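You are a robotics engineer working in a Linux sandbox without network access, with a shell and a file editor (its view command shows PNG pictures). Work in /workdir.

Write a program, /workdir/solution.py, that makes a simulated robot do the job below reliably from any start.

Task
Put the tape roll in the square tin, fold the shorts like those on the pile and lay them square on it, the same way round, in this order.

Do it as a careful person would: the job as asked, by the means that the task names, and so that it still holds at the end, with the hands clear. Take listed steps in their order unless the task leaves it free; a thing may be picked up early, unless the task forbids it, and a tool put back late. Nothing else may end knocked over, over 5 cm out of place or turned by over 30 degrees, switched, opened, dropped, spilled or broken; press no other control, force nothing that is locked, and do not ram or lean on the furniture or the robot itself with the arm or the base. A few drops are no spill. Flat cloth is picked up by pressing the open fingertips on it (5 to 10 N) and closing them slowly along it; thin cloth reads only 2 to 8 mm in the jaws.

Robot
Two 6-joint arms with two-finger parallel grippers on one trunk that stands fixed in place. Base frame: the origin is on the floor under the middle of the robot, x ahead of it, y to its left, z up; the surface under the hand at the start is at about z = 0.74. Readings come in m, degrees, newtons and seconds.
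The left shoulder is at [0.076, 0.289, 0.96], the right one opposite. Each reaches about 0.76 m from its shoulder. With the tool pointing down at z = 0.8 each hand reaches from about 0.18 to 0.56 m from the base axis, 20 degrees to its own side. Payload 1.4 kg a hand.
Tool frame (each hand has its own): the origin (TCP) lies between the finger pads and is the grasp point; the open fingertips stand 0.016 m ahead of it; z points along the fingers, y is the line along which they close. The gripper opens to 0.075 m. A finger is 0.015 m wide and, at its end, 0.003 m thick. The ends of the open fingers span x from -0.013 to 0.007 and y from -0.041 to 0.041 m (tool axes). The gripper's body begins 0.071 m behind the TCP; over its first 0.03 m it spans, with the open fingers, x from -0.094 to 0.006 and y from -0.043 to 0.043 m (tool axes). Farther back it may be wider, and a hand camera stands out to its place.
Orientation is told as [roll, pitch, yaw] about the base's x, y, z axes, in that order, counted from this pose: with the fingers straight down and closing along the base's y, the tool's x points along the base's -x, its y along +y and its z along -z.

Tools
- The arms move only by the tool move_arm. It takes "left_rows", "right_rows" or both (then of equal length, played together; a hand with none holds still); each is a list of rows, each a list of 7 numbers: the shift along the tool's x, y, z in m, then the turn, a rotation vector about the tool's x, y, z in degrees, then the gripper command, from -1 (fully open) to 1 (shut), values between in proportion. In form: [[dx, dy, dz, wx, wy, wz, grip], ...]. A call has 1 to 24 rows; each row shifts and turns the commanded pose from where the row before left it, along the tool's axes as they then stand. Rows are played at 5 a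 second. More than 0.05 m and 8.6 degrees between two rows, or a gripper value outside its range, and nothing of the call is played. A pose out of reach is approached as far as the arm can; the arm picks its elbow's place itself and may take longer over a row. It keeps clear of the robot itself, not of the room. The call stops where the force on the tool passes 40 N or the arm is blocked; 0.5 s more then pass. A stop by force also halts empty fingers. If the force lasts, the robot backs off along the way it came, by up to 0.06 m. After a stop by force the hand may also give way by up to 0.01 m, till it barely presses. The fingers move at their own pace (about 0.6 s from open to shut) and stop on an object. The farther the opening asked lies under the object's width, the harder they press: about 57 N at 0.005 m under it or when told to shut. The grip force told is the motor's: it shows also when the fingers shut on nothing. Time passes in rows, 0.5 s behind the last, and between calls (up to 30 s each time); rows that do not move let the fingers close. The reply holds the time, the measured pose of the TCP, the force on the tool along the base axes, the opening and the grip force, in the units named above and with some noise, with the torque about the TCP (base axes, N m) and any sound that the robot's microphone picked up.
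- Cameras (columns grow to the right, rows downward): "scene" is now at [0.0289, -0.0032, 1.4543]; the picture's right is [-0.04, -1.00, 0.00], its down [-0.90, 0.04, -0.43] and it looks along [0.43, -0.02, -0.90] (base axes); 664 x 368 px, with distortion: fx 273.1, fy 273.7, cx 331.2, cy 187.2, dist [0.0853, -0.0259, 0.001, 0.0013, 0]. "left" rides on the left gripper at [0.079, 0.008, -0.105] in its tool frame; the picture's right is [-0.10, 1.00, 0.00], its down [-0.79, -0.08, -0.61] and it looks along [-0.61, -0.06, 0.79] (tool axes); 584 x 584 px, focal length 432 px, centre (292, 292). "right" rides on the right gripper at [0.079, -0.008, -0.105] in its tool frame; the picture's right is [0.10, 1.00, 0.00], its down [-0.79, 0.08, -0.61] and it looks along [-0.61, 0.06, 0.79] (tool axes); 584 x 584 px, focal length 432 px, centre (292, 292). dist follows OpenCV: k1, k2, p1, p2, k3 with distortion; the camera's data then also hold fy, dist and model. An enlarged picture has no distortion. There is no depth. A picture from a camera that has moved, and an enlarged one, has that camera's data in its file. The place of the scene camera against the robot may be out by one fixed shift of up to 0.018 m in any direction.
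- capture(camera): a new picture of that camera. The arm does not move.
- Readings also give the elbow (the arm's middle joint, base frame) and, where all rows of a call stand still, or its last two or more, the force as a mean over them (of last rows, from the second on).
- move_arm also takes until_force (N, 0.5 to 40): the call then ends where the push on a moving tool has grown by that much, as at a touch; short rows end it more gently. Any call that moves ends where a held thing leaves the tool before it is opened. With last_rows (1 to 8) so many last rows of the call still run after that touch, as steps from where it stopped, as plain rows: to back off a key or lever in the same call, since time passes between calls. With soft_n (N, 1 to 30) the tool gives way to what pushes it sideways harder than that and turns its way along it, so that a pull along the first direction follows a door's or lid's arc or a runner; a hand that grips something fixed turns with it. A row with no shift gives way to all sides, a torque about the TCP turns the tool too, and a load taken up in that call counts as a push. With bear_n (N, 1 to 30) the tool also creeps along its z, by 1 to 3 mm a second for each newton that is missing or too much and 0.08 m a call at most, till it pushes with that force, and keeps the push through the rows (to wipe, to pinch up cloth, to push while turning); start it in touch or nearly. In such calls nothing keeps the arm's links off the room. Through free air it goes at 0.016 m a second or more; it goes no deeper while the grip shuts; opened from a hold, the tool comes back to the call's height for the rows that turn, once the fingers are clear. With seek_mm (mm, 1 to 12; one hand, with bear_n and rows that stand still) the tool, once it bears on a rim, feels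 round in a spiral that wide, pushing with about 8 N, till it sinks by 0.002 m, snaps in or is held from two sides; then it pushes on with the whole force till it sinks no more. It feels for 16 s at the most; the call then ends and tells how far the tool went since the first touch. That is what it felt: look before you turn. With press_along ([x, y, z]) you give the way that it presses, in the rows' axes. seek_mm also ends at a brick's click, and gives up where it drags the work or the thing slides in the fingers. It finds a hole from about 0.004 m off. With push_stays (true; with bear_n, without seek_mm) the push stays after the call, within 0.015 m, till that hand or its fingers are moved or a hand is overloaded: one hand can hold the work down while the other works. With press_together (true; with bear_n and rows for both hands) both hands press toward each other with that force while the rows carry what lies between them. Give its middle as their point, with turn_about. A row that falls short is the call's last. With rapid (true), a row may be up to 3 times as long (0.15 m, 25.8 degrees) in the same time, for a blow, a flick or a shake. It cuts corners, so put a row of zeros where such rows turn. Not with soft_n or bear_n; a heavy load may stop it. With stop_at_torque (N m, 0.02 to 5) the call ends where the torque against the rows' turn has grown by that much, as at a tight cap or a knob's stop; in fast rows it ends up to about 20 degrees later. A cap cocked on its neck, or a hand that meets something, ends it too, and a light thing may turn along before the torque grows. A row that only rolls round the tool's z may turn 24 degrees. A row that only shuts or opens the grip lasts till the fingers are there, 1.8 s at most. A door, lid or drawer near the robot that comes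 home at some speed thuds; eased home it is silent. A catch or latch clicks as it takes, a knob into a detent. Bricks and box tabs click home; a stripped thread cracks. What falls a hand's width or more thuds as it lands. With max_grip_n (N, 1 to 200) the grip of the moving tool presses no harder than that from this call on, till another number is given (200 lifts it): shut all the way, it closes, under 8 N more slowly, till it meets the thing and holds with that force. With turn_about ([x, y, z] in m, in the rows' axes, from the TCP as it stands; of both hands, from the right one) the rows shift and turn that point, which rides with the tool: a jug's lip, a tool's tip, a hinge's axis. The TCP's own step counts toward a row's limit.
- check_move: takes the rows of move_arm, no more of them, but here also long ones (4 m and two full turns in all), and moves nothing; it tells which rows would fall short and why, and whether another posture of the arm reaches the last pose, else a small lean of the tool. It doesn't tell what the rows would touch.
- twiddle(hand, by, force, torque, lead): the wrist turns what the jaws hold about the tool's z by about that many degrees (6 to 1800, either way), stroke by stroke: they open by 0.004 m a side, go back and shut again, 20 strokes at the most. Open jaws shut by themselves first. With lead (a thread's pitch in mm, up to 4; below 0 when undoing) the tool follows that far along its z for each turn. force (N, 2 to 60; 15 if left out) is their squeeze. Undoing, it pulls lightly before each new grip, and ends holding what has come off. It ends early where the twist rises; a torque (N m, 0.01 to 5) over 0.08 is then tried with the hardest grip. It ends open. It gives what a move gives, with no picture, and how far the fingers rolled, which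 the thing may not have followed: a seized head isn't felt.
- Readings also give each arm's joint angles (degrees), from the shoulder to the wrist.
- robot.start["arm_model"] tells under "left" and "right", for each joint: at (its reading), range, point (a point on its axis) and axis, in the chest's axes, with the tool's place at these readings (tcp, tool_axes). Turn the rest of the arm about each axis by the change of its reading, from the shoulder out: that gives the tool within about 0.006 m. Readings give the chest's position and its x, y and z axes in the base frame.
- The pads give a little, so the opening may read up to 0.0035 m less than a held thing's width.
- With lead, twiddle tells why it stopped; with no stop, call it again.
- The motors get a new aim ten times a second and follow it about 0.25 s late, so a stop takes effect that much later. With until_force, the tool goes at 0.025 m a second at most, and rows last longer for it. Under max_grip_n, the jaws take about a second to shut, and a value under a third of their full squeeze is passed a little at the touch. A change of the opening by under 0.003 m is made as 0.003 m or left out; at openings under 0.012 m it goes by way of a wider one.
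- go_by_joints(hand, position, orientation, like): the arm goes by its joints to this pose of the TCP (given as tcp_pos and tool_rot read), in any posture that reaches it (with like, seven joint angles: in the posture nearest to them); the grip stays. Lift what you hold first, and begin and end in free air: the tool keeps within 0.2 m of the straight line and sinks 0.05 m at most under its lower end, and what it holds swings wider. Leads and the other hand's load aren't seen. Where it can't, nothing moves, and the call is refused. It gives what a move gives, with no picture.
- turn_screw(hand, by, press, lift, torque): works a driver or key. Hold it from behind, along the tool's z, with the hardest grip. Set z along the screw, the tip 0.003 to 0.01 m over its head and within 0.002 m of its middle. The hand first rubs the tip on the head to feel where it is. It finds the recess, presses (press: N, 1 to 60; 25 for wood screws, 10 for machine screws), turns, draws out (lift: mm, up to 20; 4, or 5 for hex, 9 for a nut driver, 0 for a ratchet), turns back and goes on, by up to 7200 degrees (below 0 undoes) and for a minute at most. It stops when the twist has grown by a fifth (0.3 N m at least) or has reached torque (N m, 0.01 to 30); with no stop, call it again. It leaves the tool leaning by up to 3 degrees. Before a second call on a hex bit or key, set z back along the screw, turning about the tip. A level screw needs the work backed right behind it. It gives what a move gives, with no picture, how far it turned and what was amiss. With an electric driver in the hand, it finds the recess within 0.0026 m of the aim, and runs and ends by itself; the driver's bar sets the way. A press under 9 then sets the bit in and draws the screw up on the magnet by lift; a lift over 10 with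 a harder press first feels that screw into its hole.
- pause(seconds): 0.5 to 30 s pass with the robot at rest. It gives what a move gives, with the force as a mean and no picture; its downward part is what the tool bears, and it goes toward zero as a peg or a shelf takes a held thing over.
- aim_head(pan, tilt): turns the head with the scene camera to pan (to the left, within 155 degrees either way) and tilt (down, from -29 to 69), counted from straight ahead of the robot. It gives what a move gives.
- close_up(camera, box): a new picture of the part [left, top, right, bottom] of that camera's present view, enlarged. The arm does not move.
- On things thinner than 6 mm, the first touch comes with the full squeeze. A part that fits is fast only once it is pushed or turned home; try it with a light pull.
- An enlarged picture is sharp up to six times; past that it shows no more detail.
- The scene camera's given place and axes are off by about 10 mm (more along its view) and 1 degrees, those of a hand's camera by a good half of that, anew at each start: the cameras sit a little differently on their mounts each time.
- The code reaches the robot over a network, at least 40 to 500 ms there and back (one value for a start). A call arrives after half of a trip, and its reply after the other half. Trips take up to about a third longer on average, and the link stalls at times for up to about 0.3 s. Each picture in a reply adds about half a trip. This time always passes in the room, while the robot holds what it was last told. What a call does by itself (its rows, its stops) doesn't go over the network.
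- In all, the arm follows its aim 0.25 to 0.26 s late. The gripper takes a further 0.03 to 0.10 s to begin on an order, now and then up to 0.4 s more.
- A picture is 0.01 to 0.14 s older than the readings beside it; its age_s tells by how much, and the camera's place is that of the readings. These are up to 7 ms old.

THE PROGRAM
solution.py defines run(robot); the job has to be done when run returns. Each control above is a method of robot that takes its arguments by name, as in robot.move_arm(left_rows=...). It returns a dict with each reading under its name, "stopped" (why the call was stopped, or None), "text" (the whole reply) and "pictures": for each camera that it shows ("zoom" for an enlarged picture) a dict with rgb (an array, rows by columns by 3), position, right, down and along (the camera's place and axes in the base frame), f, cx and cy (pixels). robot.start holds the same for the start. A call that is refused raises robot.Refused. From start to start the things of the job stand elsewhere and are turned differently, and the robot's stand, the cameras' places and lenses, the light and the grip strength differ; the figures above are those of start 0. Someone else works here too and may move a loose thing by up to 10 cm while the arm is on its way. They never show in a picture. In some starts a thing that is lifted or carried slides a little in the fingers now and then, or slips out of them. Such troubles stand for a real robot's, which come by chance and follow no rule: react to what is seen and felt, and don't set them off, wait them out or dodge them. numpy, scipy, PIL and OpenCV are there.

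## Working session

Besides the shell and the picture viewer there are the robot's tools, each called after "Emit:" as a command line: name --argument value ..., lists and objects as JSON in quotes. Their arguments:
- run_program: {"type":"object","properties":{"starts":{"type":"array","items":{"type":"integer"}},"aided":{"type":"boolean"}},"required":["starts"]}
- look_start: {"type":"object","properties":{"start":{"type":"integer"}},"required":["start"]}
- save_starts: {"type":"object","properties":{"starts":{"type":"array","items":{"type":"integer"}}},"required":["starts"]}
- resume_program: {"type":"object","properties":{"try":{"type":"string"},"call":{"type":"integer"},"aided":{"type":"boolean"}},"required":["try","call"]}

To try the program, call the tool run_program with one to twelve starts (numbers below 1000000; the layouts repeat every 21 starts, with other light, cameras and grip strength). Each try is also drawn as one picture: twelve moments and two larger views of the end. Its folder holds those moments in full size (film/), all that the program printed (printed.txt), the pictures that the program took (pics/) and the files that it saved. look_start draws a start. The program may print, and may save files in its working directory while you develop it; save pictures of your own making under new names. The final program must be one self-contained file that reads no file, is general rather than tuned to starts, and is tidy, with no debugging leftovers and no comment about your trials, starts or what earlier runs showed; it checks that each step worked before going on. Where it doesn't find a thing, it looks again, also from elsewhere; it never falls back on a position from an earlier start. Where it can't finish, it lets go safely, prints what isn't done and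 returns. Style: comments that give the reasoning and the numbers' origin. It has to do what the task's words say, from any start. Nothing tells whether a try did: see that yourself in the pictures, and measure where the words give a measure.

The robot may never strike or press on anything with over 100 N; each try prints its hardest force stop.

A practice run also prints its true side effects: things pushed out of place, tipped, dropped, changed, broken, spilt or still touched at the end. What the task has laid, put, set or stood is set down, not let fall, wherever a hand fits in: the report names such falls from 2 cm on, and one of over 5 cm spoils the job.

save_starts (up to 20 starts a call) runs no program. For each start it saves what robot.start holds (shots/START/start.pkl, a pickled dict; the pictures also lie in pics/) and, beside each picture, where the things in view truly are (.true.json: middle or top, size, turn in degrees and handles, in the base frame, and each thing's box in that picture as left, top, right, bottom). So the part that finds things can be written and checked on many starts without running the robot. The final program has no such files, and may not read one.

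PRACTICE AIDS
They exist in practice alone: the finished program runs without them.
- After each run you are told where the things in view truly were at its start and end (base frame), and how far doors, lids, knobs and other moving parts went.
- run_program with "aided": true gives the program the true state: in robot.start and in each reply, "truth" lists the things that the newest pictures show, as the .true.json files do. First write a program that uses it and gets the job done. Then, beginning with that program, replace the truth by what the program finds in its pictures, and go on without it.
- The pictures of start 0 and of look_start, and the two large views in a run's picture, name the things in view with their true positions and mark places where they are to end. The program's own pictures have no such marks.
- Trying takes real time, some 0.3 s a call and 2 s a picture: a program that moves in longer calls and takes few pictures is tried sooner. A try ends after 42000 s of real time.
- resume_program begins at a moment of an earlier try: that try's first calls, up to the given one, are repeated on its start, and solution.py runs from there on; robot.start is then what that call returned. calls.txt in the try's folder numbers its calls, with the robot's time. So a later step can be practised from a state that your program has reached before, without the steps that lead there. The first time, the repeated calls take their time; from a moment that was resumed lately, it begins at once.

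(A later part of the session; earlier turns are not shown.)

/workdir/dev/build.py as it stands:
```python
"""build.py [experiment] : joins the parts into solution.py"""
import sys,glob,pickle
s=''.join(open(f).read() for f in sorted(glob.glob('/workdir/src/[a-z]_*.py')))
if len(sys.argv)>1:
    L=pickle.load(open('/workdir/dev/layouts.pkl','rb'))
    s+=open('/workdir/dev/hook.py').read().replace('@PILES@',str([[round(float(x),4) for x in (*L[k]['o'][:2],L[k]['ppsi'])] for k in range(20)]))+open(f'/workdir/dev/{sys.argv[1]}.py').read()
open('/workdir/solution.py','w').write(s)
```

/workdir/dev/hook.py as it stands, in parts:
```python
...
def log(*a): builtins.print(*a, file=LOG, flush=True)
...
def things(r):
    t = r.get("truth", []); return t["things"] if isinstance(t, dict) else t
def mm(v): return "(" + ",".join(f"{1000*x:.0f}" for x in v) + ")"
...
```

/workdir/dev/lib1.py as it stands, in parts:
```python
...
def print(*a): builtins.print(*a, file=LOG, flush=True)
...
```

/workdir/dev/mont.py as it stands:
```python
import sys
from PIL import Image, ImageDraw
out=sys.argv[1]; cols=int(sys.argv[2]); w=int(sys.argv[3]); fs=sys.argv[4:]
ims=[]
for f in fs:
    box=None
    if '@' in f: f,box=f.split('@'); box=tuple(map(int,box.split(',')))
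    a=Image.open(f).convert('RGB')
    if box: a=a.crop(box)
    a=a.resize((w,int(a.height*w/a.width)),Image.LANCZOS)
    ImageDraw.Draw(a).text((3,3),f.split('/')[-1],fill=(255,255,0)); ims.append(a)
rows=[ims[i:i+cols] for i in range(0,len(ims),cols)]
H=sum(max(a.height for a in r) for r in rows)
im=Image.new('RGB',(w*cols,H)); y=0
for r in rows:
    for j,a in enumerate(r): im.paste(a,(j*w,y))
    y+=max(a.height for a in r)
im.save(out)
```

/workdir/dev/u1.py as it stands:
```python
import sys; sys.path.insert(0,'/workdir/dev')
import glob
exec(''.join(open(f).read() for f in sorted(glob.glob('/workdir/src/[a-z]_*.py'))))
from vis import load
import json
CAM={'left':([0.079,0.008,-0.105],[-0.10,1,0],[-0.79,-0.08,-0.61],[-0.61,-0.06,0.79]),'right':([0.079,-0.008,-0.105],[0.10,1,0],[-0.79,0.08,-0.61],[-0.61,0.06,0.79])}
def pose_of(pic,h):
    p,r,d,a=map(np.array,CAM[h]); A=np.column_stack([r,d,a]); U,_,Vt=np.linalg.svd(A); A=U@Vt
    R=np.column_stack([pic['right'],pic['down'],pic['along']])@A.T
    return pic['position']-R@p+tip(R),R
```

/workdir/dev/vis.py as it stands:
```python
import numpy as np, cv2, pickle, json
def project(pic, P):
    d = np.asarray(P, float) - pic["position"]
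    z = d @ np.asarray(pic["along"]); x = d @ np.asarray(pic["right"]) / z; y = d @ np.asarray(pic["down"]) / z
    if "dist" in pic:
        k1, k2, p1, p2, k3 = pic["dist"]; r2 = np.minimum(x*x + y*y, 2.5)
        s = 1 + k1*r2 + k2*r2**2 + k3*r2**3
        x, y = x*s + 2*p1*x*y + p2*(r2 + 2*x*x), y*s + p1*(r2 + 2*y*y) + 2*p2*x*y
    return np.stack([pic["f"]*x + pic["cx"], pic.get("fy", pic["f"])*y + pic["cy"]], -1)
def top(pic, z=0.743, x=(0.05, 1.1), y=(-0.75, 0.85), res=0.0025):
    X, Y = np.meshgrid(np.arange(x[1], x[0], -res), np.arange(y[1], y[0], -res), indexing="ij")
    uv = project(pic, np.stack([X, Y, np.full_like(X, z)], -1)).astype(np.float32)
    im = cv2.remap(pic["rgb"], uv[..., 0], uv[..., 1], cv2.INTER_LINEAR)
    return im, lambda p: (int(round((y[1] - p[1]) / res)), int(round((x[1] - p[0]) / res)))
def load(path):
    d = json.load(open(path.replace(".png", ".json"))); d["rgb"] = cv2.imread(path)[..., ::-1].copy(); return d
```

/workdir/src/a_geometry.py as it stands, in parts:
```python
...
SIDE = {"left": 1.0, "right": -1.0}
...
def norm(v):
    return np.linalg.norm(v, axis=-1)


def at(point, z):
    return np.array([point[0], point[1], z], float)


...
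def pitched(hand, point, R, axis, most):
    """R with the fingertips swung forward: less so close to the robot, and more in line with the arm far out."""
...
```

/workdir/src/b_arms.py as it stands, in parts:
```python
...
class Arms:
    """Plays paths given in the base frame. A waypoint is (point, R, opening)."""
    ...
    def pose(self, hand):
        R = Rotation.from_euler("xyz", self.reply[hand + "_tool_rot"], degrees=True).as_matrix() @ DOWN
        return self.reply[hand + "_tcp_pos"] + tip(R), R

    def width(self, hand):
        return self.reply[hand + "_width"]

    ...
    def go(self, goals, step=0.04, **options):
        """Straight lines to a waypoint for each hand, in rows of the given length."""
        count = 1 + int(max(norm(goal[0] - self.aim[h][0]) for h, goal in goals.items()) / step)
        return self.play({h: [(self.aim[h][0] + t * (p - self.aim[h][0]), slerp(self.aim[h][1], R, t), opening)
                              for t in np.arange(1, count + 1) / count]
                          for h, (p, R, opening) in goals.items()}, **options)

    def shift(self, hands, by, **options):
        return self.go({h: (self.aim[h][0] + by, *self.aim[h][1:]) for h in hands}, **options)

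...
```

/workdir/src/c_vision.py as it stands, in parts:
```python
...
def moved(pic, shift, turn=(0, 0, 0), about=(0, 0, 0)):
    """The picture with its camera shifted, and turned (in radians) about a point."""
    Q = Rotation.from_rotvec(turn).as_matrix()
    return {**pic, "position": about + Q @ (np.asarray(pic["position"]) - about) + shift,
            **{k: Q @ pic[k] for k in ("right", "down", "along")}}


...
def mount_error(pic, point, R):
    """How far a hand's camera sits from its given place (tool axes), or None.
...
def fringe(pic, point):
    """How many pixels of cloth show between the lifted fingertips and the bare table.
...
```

```bash
cd /workdir && cp solution.py old/solution_038.py; cp -r src old/src_038; python dev/piles.py 038 -1 4 0.001; cp m0.png m1.png; ls runs/038_start279 runs/038_start279/pics | grep -v json | tr '\n' ' '; cat runs/038_start280/calls.txt | tr '\n' '|' | sed 's/ s move_arm//g'; echo; cat runs/038_start281/calls.txt | tr '\n' '|'| sed 's/ s move_arm//g'
```

```text
runs/038_start279: calls.txt film film.png pics printed.txt solution.py  runs/038_start279/pics: 000_left.png 000_right.png 000_scene.png 005_scene.png 009_left.png 010_right.png 012_scene.png 016_right.png 025_right.png 034_scene.png 035_scene.png 039_left.png 042_left.png 046_left.png 059_scene.png 060_scene.png 064_left.png 065_right.png 069_left.png 070_right.png 075_left.png 076_right.png 080_left.png 088_right.png 098_scene.png 099_left.png 100_right.png 102_left.png 103_right.png 109_scene.png 1 1.1 s pause|2 3.7|3 4.9 s aim_head|4 5.0 s capture|5 8.7|6 9.9|7 10.0 s capture|8 10.1 s capture|9 13.6|10 13.7 s capture|11 17.8|12 19.0|13 19.1 s capture|14 20.0|15 20.1 s capture|16 20.9|17 23.1|18 24.9|19 26.4|20 27.2|21 29.0|22 29.1 s capture|23 30.1|24 32.3|25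 33.3|26 34.1|27 35.5|28 38.2|29 38.3 s capture|30 39.4 s capture|31 42.8|32 44.0|33 44.1 s capture|34 47.7|35 48.9|36 49.0 s capture|37 50.5|38 51.7|39 51.8 s capture|40 53.8|41 55.0|42 56.2|43 67.5|44 68.8|45 73.4|46 76.0|47 79.2|48 79.3 s capture|49 79.6 s capture|50 82.9|51 84.1|52 84.2 s capture|53 85.1 s capture|54 86.7|55 87.8|56 88.0 s capture|57 89.7|58 91.3|59 92.5|60 92.6 s capture|61 93.4 s capture|62 95.1|63 96.3|64 96.4 s capture|65 98.1|66 99.3|67 100.5|68 104.6|69 106.0|70 107.3|71 107.4 s capture|72 113.0|73 114.1 s pause|74 115.9|75 116.9|76 118.1|77 119.3|78 119.4 s capture|79 119.6 s capture|80 120.1 s capture|81 122.1|82 122.2 s capture|83 122.7 s capture|84 124.4|85 130.4|86 132.0|87 135.4|88 135.5 s capture|
1 1.1 s pause|2 3.7|3 5.1 s aim_head|4 5.2 s capture|5 8.8|6 10.0|7 10.1 s capture|8 10.3 s capture|9 13.8|10 13.9 s capture|11 18.1|12 19.3|13 19.4 s capture|14 20.3|15 20.4 s capture|16 21.3|17 21.4 s capture|18 22.2|19 24.3|20 26.1|21 27.5|22 28.3|23 30.7|24 30.8 s capture|25 31.8|26 33.6|27 34.6|28 35.5|29 36.7|30 39.3|31 39.4 s capture|32 40.5 s capture|33 43.9|34 45.1|35 45.2 s capture|36 48.8|37 50.0|38 50.1 s capture|39 51.8|40 53.0|41 53.1 s capture|42 55.2|43 56.4|44 57.6|45 69.6|46 70.4|47 75.1|48 77.3|49 80.5|50 80.6 s capture|51 80.9 s capture|52 84.1|53 85.3|54 85.4 s capture|55 86.3 s capture|56 87.9|57 89.1|58 89.2 s capture|59 91.1|60 93.2|61 94.4|62 94.5 s capture|63 95.3 s capture|64 97.2|65 98.4|66 99.6|67 103.6|68 105.5|69 106.9|70 107.0 s capture|71 112.6|72 113.7 s pause|73 115.6|74 116.7|75 117.9|76 119.2|77 119.3 s capture|78 119.5 s capture|79 120.0 s capture|80 121.8|81 121.9 s capture|82 122.4 s capture|83 123.8|84 125.7|85 127.3|86 130.6|87 130.7 s capture|
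```

View /workdir/m1.png

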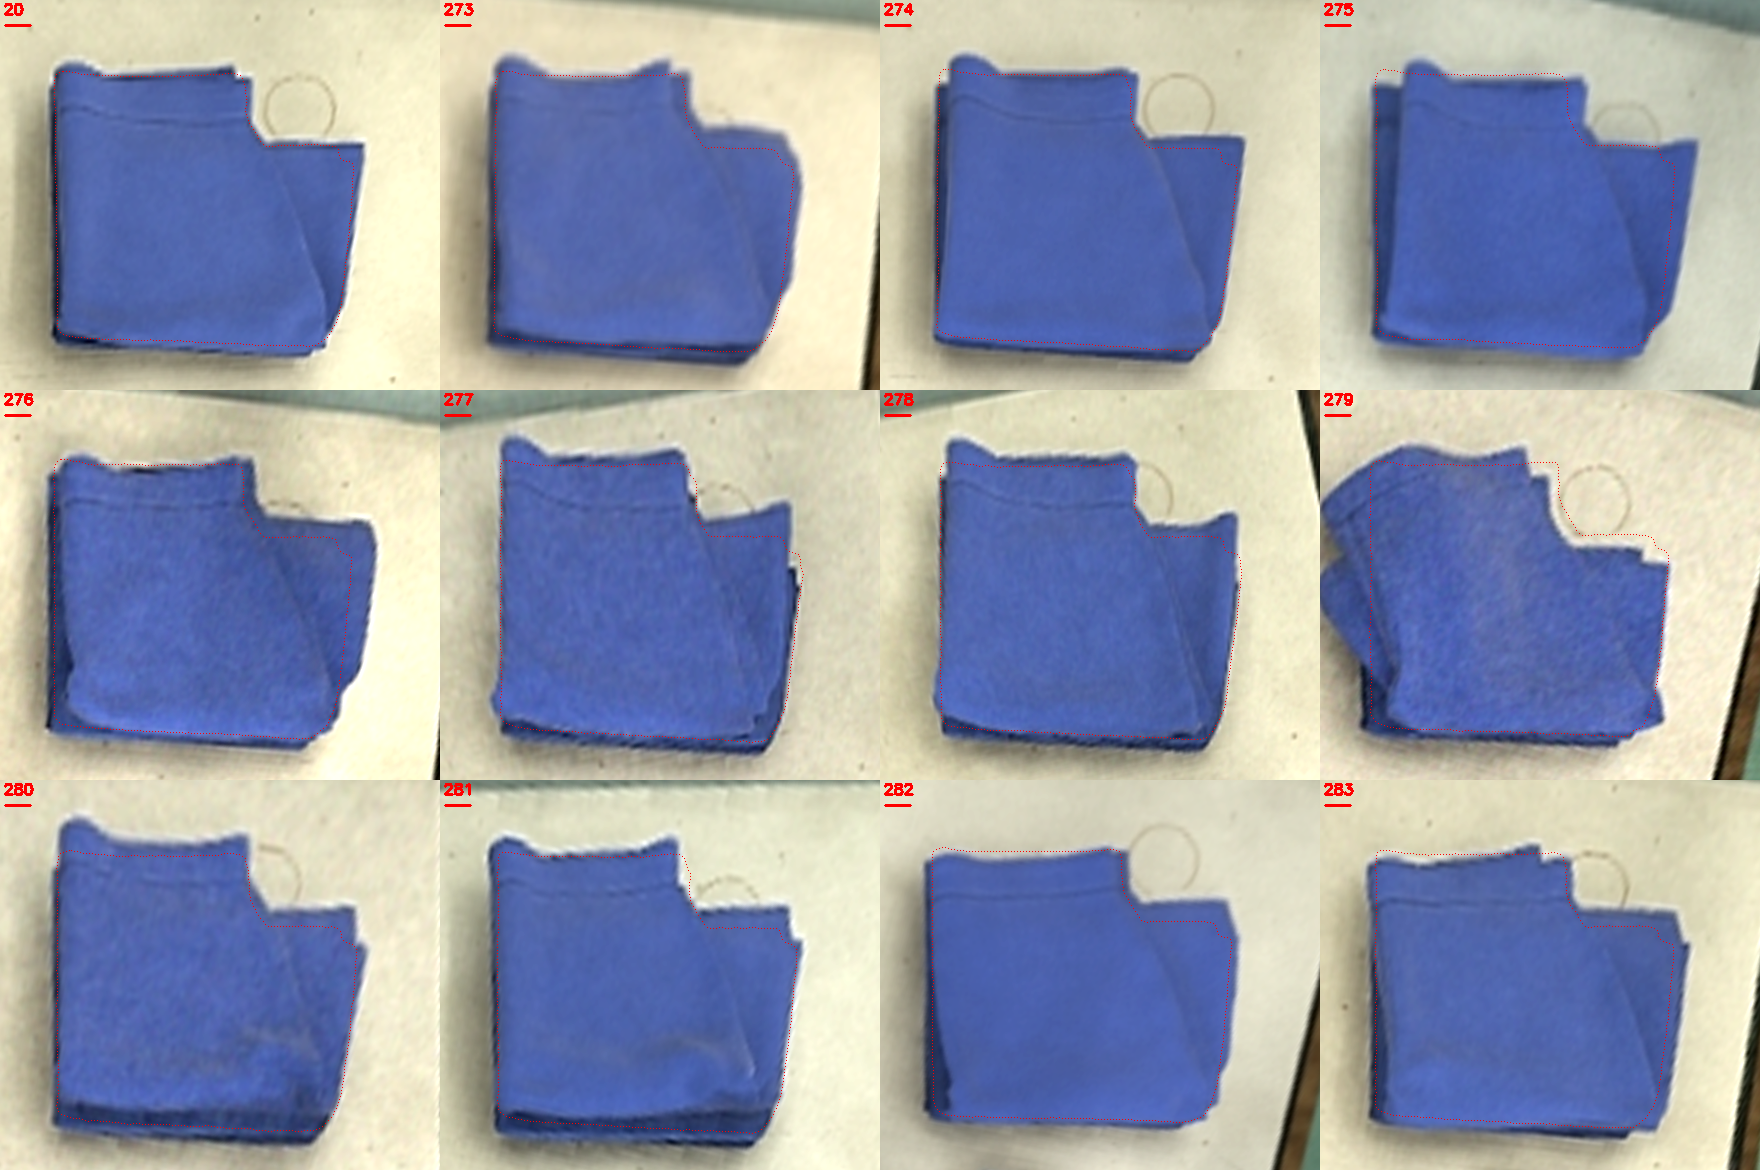

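```bash
cd /workdir && P=runs/038_start279; ls $P/film; python dev/mont.py m0.png 3 584 $P/pics/088_right.png $P/pics/100_right.png $P/pics/076_right.png $P/pics/060_scene.png $P/film/09_* $P/pics/098_scene.png; cat > dev/fr.py <<'E'
exec(open('/workdir/dev/u1.py').read())
for d in sorted(glob.glob(f'runs/{sys.argv[1]}_start*')):
    fs=sorted(glob.glob(d+'/pics/*right.png')); f=fs[-3]
    pic=load(fs[1]); m=mount_error(pic,*pose_of(pic,'right')); m=np.zeros(3) if m is None else m
    pic=load(f); p,R=pose_of(pic,'right')
    T=[(float(l.split()[1]),l.split()[3]) for l in open(d+'/calls.txt')]; k=max(i for i,t in enumerate(T) if t[1]=='pause')
    print(f,round(fringe(moved(pic,R@m),p)),np.round(np.diff([t[0] for t in T[k-7:]]),1).tolist())
E
python dev/fr.py 038
```

```text
00_0s.png
01_12s.png
02_23s.png
03_40s.png
04_47s.png
05_66s.png
06_84s.png
07_91s.png
08_108s.png
09_136s.png
10_146s.png
11_165s.png
runs/038_start20/pics/089_right.png 50 [1.5, 6.2, 1.2, 1.6, 0.3, 5.8, 1.3, 2.0, 1.6, 1.4, 1.6, 0.4, 0.4, 0.9, 2.4, 0.3, 0.8, 2.1, 1.2, 1.9, 4.0, 0.3]
runs/038_start273/pics/100_right.png 23 [5.7, 1.3, 1.3, 0.2, 6.2, 0.9, 1.2, 1.9, 1.1, 1.0, 0.9, 0.3, 0.3, 0.7, 2.0, 0.2, 0.7, 1.9, 2.3, 1.9, 3.8, 0.3]
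runs/038_start274/pics/088_right.png 53 [1.2, 6.0, 1.2, 1.2, 0.1, 5.3, 1.1, 1.8, 1.0, 1.1, 1.2, 0.1, 0.2, 0.5, 1.8, 0.1, 0.6, 1.7, 1.8, 1.6, 3.6, 0.1]
runs/038_start275/pics/094_right.png 58 [1.3, 5.6, 1.3, 1.3, 0.2, 5.4, 1.2, 1.9, 1.0, 1.3, 1.5, 0.2, 0.2, 0.7, 1.9, 0.2, 0.7, 1.7, 6.1, 1.7, 4.0, 0.1]
runs/038_start276/pics/088_right.png 37 [5.5, 1.1, 1.3, 0.2, 5.7, 0.9, 1.2, 2.1, 1.1, 1.3, 1.4, 0.2, 0.3, 0.7, 2.1, 0.1, 0.7, 1.8, 1.1, 1.7, 3.9, 0.2]
runs/038_start277/pics/091_right.png 53 [5.5, 1.5, 1.5, 0.1, 5.7, 0.8, 1.1, 2.0, 1.0, 1.3, 1.0, 0.1, 0.2, 0.5, 1.9, 0.1, 0.6, 1.5, 1.0, 1.6, 3.3, 0.1]
runs/038_start278/pics/090_right.png 35 [1.6, 5.8, 1.6, 2.0, 0.5, 6.0, 1.4, 2.1, 1.3, 1.5, 1.6, 0.5, 0.6, 1.0, 2.3, 0.5, 1.0, 2.1, 1.3, 2.0, 3.8, 0.4]
runs/038_start279/pics/088_right.png 60 [5.8, 1.5, 1.5, 0.3, 6.6, 1.5, 1.4, 2.1, 1.3, 1.4, 1.0, 0.4, 0.6, 1.0, 2.5, 0.4, 1.0, 2.2, 1.5, 1.9, 4.1, 0.4, 1.6, 1.1, 1.1]
runs/038_start280/pics/085_right.png 14 [1.2, 4.1, 1.4, 1.3, 0.1, 5.6, 1.1, 1.8, 1.0, 1.2, 1.2, 0.1, 0.2, 0.5, 2.0, 0.1, 0.5, 1.7, 6.0, 1.6, 3.4, 0.1]
runs/038_start281/pics/085_right.png 24 [1.2, 4.0, 1.9, 1.4, 0.1, 5.6, 1.1, 1.9, 1.1, 1.2, 1.3, 0.1, 0.2, 0.5, 1.8, 0.1, 0.5, 1.4, 1.9, 1.6, 3.3, 0.1]
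runs/038_start282/pics/095_right.png 46 [1.6, 5.8, 1.4, 2.0, 0.5, 6.1, 1.4, 2.3, 1.6, 1.7, 2.0, 0.4, 0.7, 1.0, 2.5, 0.4, 1.1, 2.2, 1.7, 2.0, 4.6, 0.4]
runs/038_start283/pics/090_right.png 50 [1.4, 5.4, 1.4, 1.2, 0.1, 5.0, 1.1, 1.9, 1.0, 1.2, 1.2, 0.1, 0.1, 0.6, 1.8, 0.1, 0.5, 1.7, 5.6, 1.6, 3.6, 0.1]
```

View /workdir/m0.png

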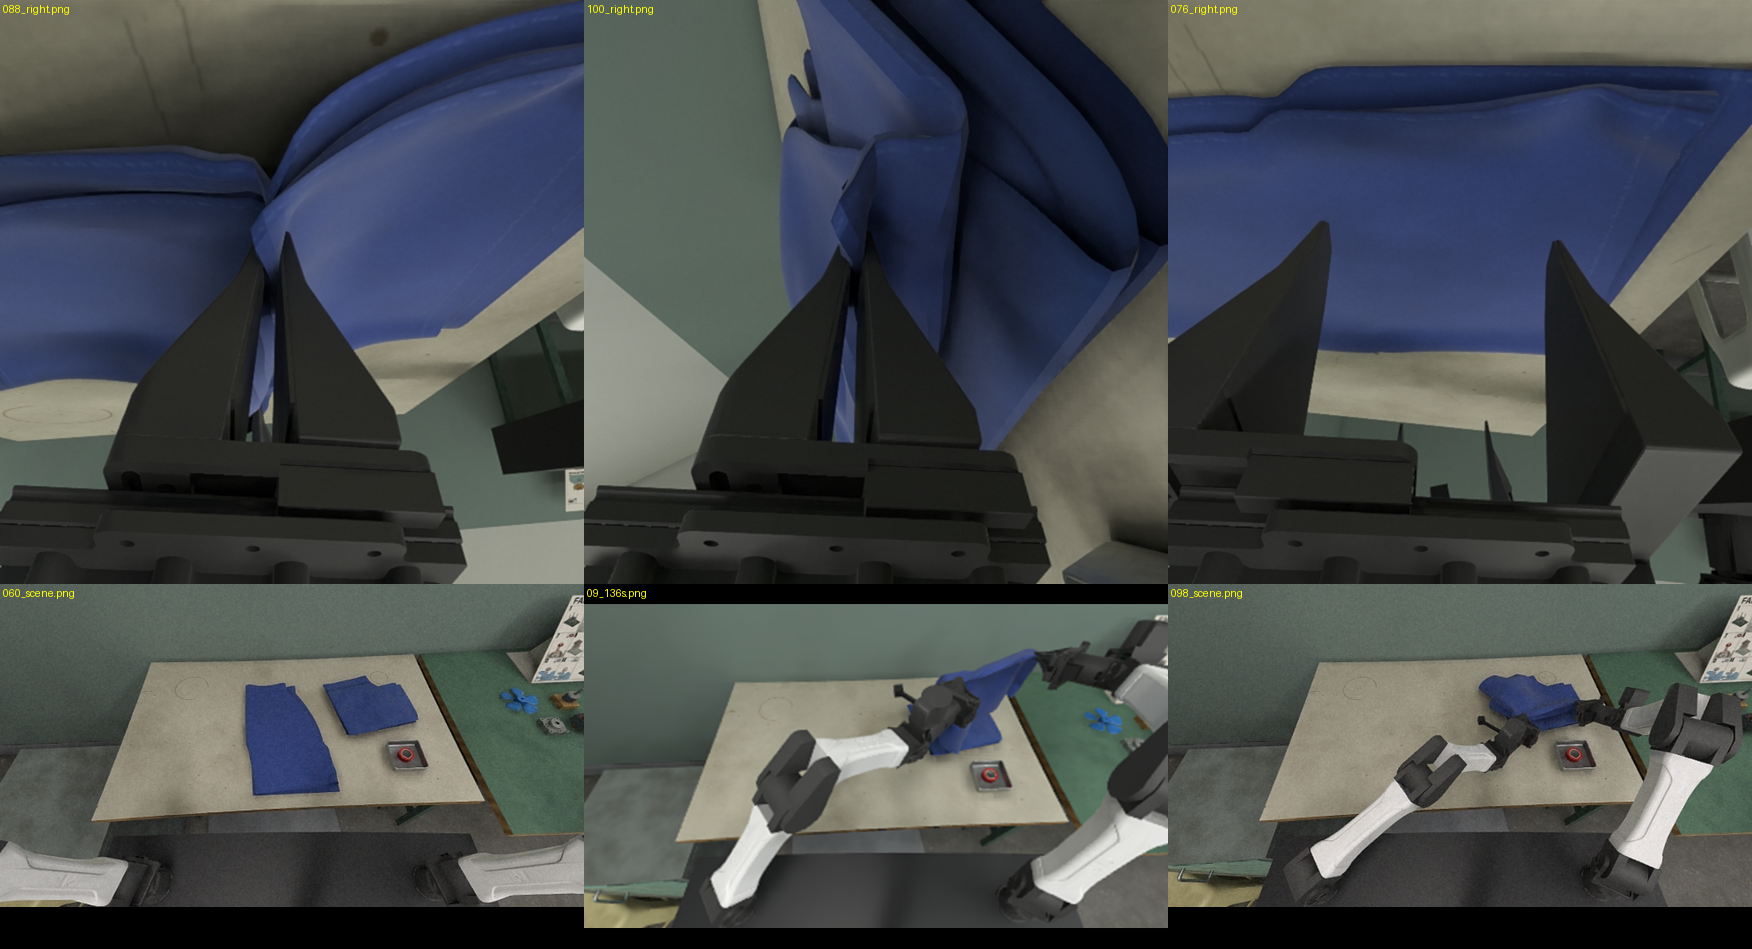

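```bash
cd /workdir && sed -n '64,76p' runs/038_start279/calls.txt; grep -E "pinch|notch|lifted|landed" runs/033_start195/log.txt runs/029_start153/log.txt | head -20; grep -n pause runs/033_start195/calls.txt runs/029_start153/calls.txt | head; cat > dev/e12.py <<'E'

def run(robot):
    A = Arms(robot)
    def say(tag):
        r = robot.capture(camera="right")
        t = [t for t in things(r) if t["name"] == "blue work shorts"]
        log(tag, "w", mm([A.width(h) * 10 for h in SIDE]), "gap", round(1000 * norm(A.pose("left")[0] - A.pose("right")[0])), "F", A.reply["left_force"], A.reply["right_force"], t and [mm(c) for c in t[0]["own_corners"][:3]])
    say("start")
    v = at(A.aim["left"][0] - A.aim["right"][0], 0); v /= norm(v)
    for k in range(3):
        A.shift(SIDE, 0.09 * Z, step=0.03, cloth=True); say("up")
    A.go({h: (p, pitched(h, p, R, v, 70), 0) for h, (p, R, _) in A.aim.items()}, cloth=True); say("pitched")
    for k in range(5):
        A.go({h: (p + 0.005 * SIDE[h] * v, R, 0) for h, (p, R, _) in A.aim.items()}, cloth=True); say("apart")
E
python dev/build.py e12
```

```text
64 117.8 s move_arm
65 119.3 s move_arm
66 120.8 s move_arm
67 126.6 s move_arm
68 128.1 s move_arm
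69 129.6 s move_arm
70 129.9 s capture
71 136.5 s move_arm
72 138.0 s move_arm
73 139.4 s pause
74 141.5 s move_arm
75 142.8 s move_arm
76 144.2 s move_arm
runs/033_start195/log.txt:  pinch l w=6.0 d=(2,-12,6) r=[-3 -1  1]
runs/033_start195/log.txt:  pinch l w=7.6 d=(15,-4,9) r=[-4  6  1] r w=3.2 d=(1,-1,1) r=[ 0  8 -1]
runs/033_start195/log.txt:  pinch r w=4.2 d=(6,1,17) r=[ 1  1 -1]
runs/033_start195/log.txt:  pinch r w=4.2 d=(-6,-7,17) r=[ 0  5 -1]
runs/029_start153/log.txt:  pinch l w=4.1 d=(1,-10,5) r=[-2  0  1] F=[ 1  0 -3  4  4  2]
runs/029_start153/log.txt:  pinch l w=8.1 d=(12,-4,7) r=[-2  6  1] F=[ 1  0 -3  4  4  2] r w=8.1 d=(19,1,-1) r=[ 0  4 -1] F=[-1  0  1 -3  6  0]
runs/029_start153/log.txt:notch 149.0
runs/029_start153/log.txt:  lifted (78,78)
runs/029_start153/log.txt:landed (136,-27) (56,63)
runs/033_start195/calls.txt:1:1 1.1 s pause
runs/033_start195/calls.txt:69:69 125.3 s pause
runs/033_start195/calls.txt:73:73 132.4 s pause
runs/033_start195/calls.txt:77:77 139.9 s pause
runs/033_start195/calls.txt:81:81 147.4 s pause
runs/033_start195/calls.txt:85:85 154.7 s pause
runs/033_start195/calls.txt:89:89 162.1 s pause
runs/033_start195/calls.txt:93:93 169.3 s pause
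runs/033_start195/calls.txt:97:97 176.8 s pause
runs/033_start195/calls.txt:101:101 184.5 s pause
```

```bash
cd /workdir && cp solution.py /tmp/e12_solution.py && python dev/build.py && cmp solution.py old/solution_038.py && wc solution.py && ls && ls dev && ls tries 2>/dev/null | tail -20
```

```text
 1152  8399 60965 solution.py
__pycache__
dev
log.txt
m0.png
m1.png
old
pics
runs
shots
solution.py
src
start0
z.png
z2.png
areas.py
build.py
calib.py
chain.py
chain2.py
chain3.py
dry.py
dry2.py
dry3.py
dry4.py
dry5.py
dry6.py
dry7.py
dry8.py
dry9.py
drylib.py
e1.py
e10.py
e11.py
e12.py
e2.py
e2b.py
e3.py
e4.py
e5.py
e6.py
e7.py
e8.py
e9.py
ed.py
faults.py
flat.pkl
fr.py
gap.py
grow.py
hist.py
hook.py
kin.py
layouts.pkl
lib0.py
lib1.py
lifts.pkl
loc.py
loc2.py
loc3.py
loc4.py
loc5.py
loc6.py
loc7.py
logs.sh
m2.py
mid.py
mont.py
n1.py
n2.py
n3.py
opt.py
opt3.py
opt4.py
own.npy
p1.py
p2.py
p3.py
p4.py
p5.py
p5b.py
p6.py
p7.py
par.npy
par1.npy
par2.npy
piles.py
pin.py
q1.py
q2.py
q3.py
q4.py
q5.py
q6.py
r1.py
r2.py
r3.py
rect.py
reg.py
sc1.py
sc2.py
sc3.py
see1.py
see2.py
slid.py
swt.py
t1.py
t2.py
t3.py
t4.py
t5.py
t6.py
thr.py
tin1.py
tops.py
trace.py
tw.py
u1.py
var.py
vis.py
w1.py
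w2.py
```

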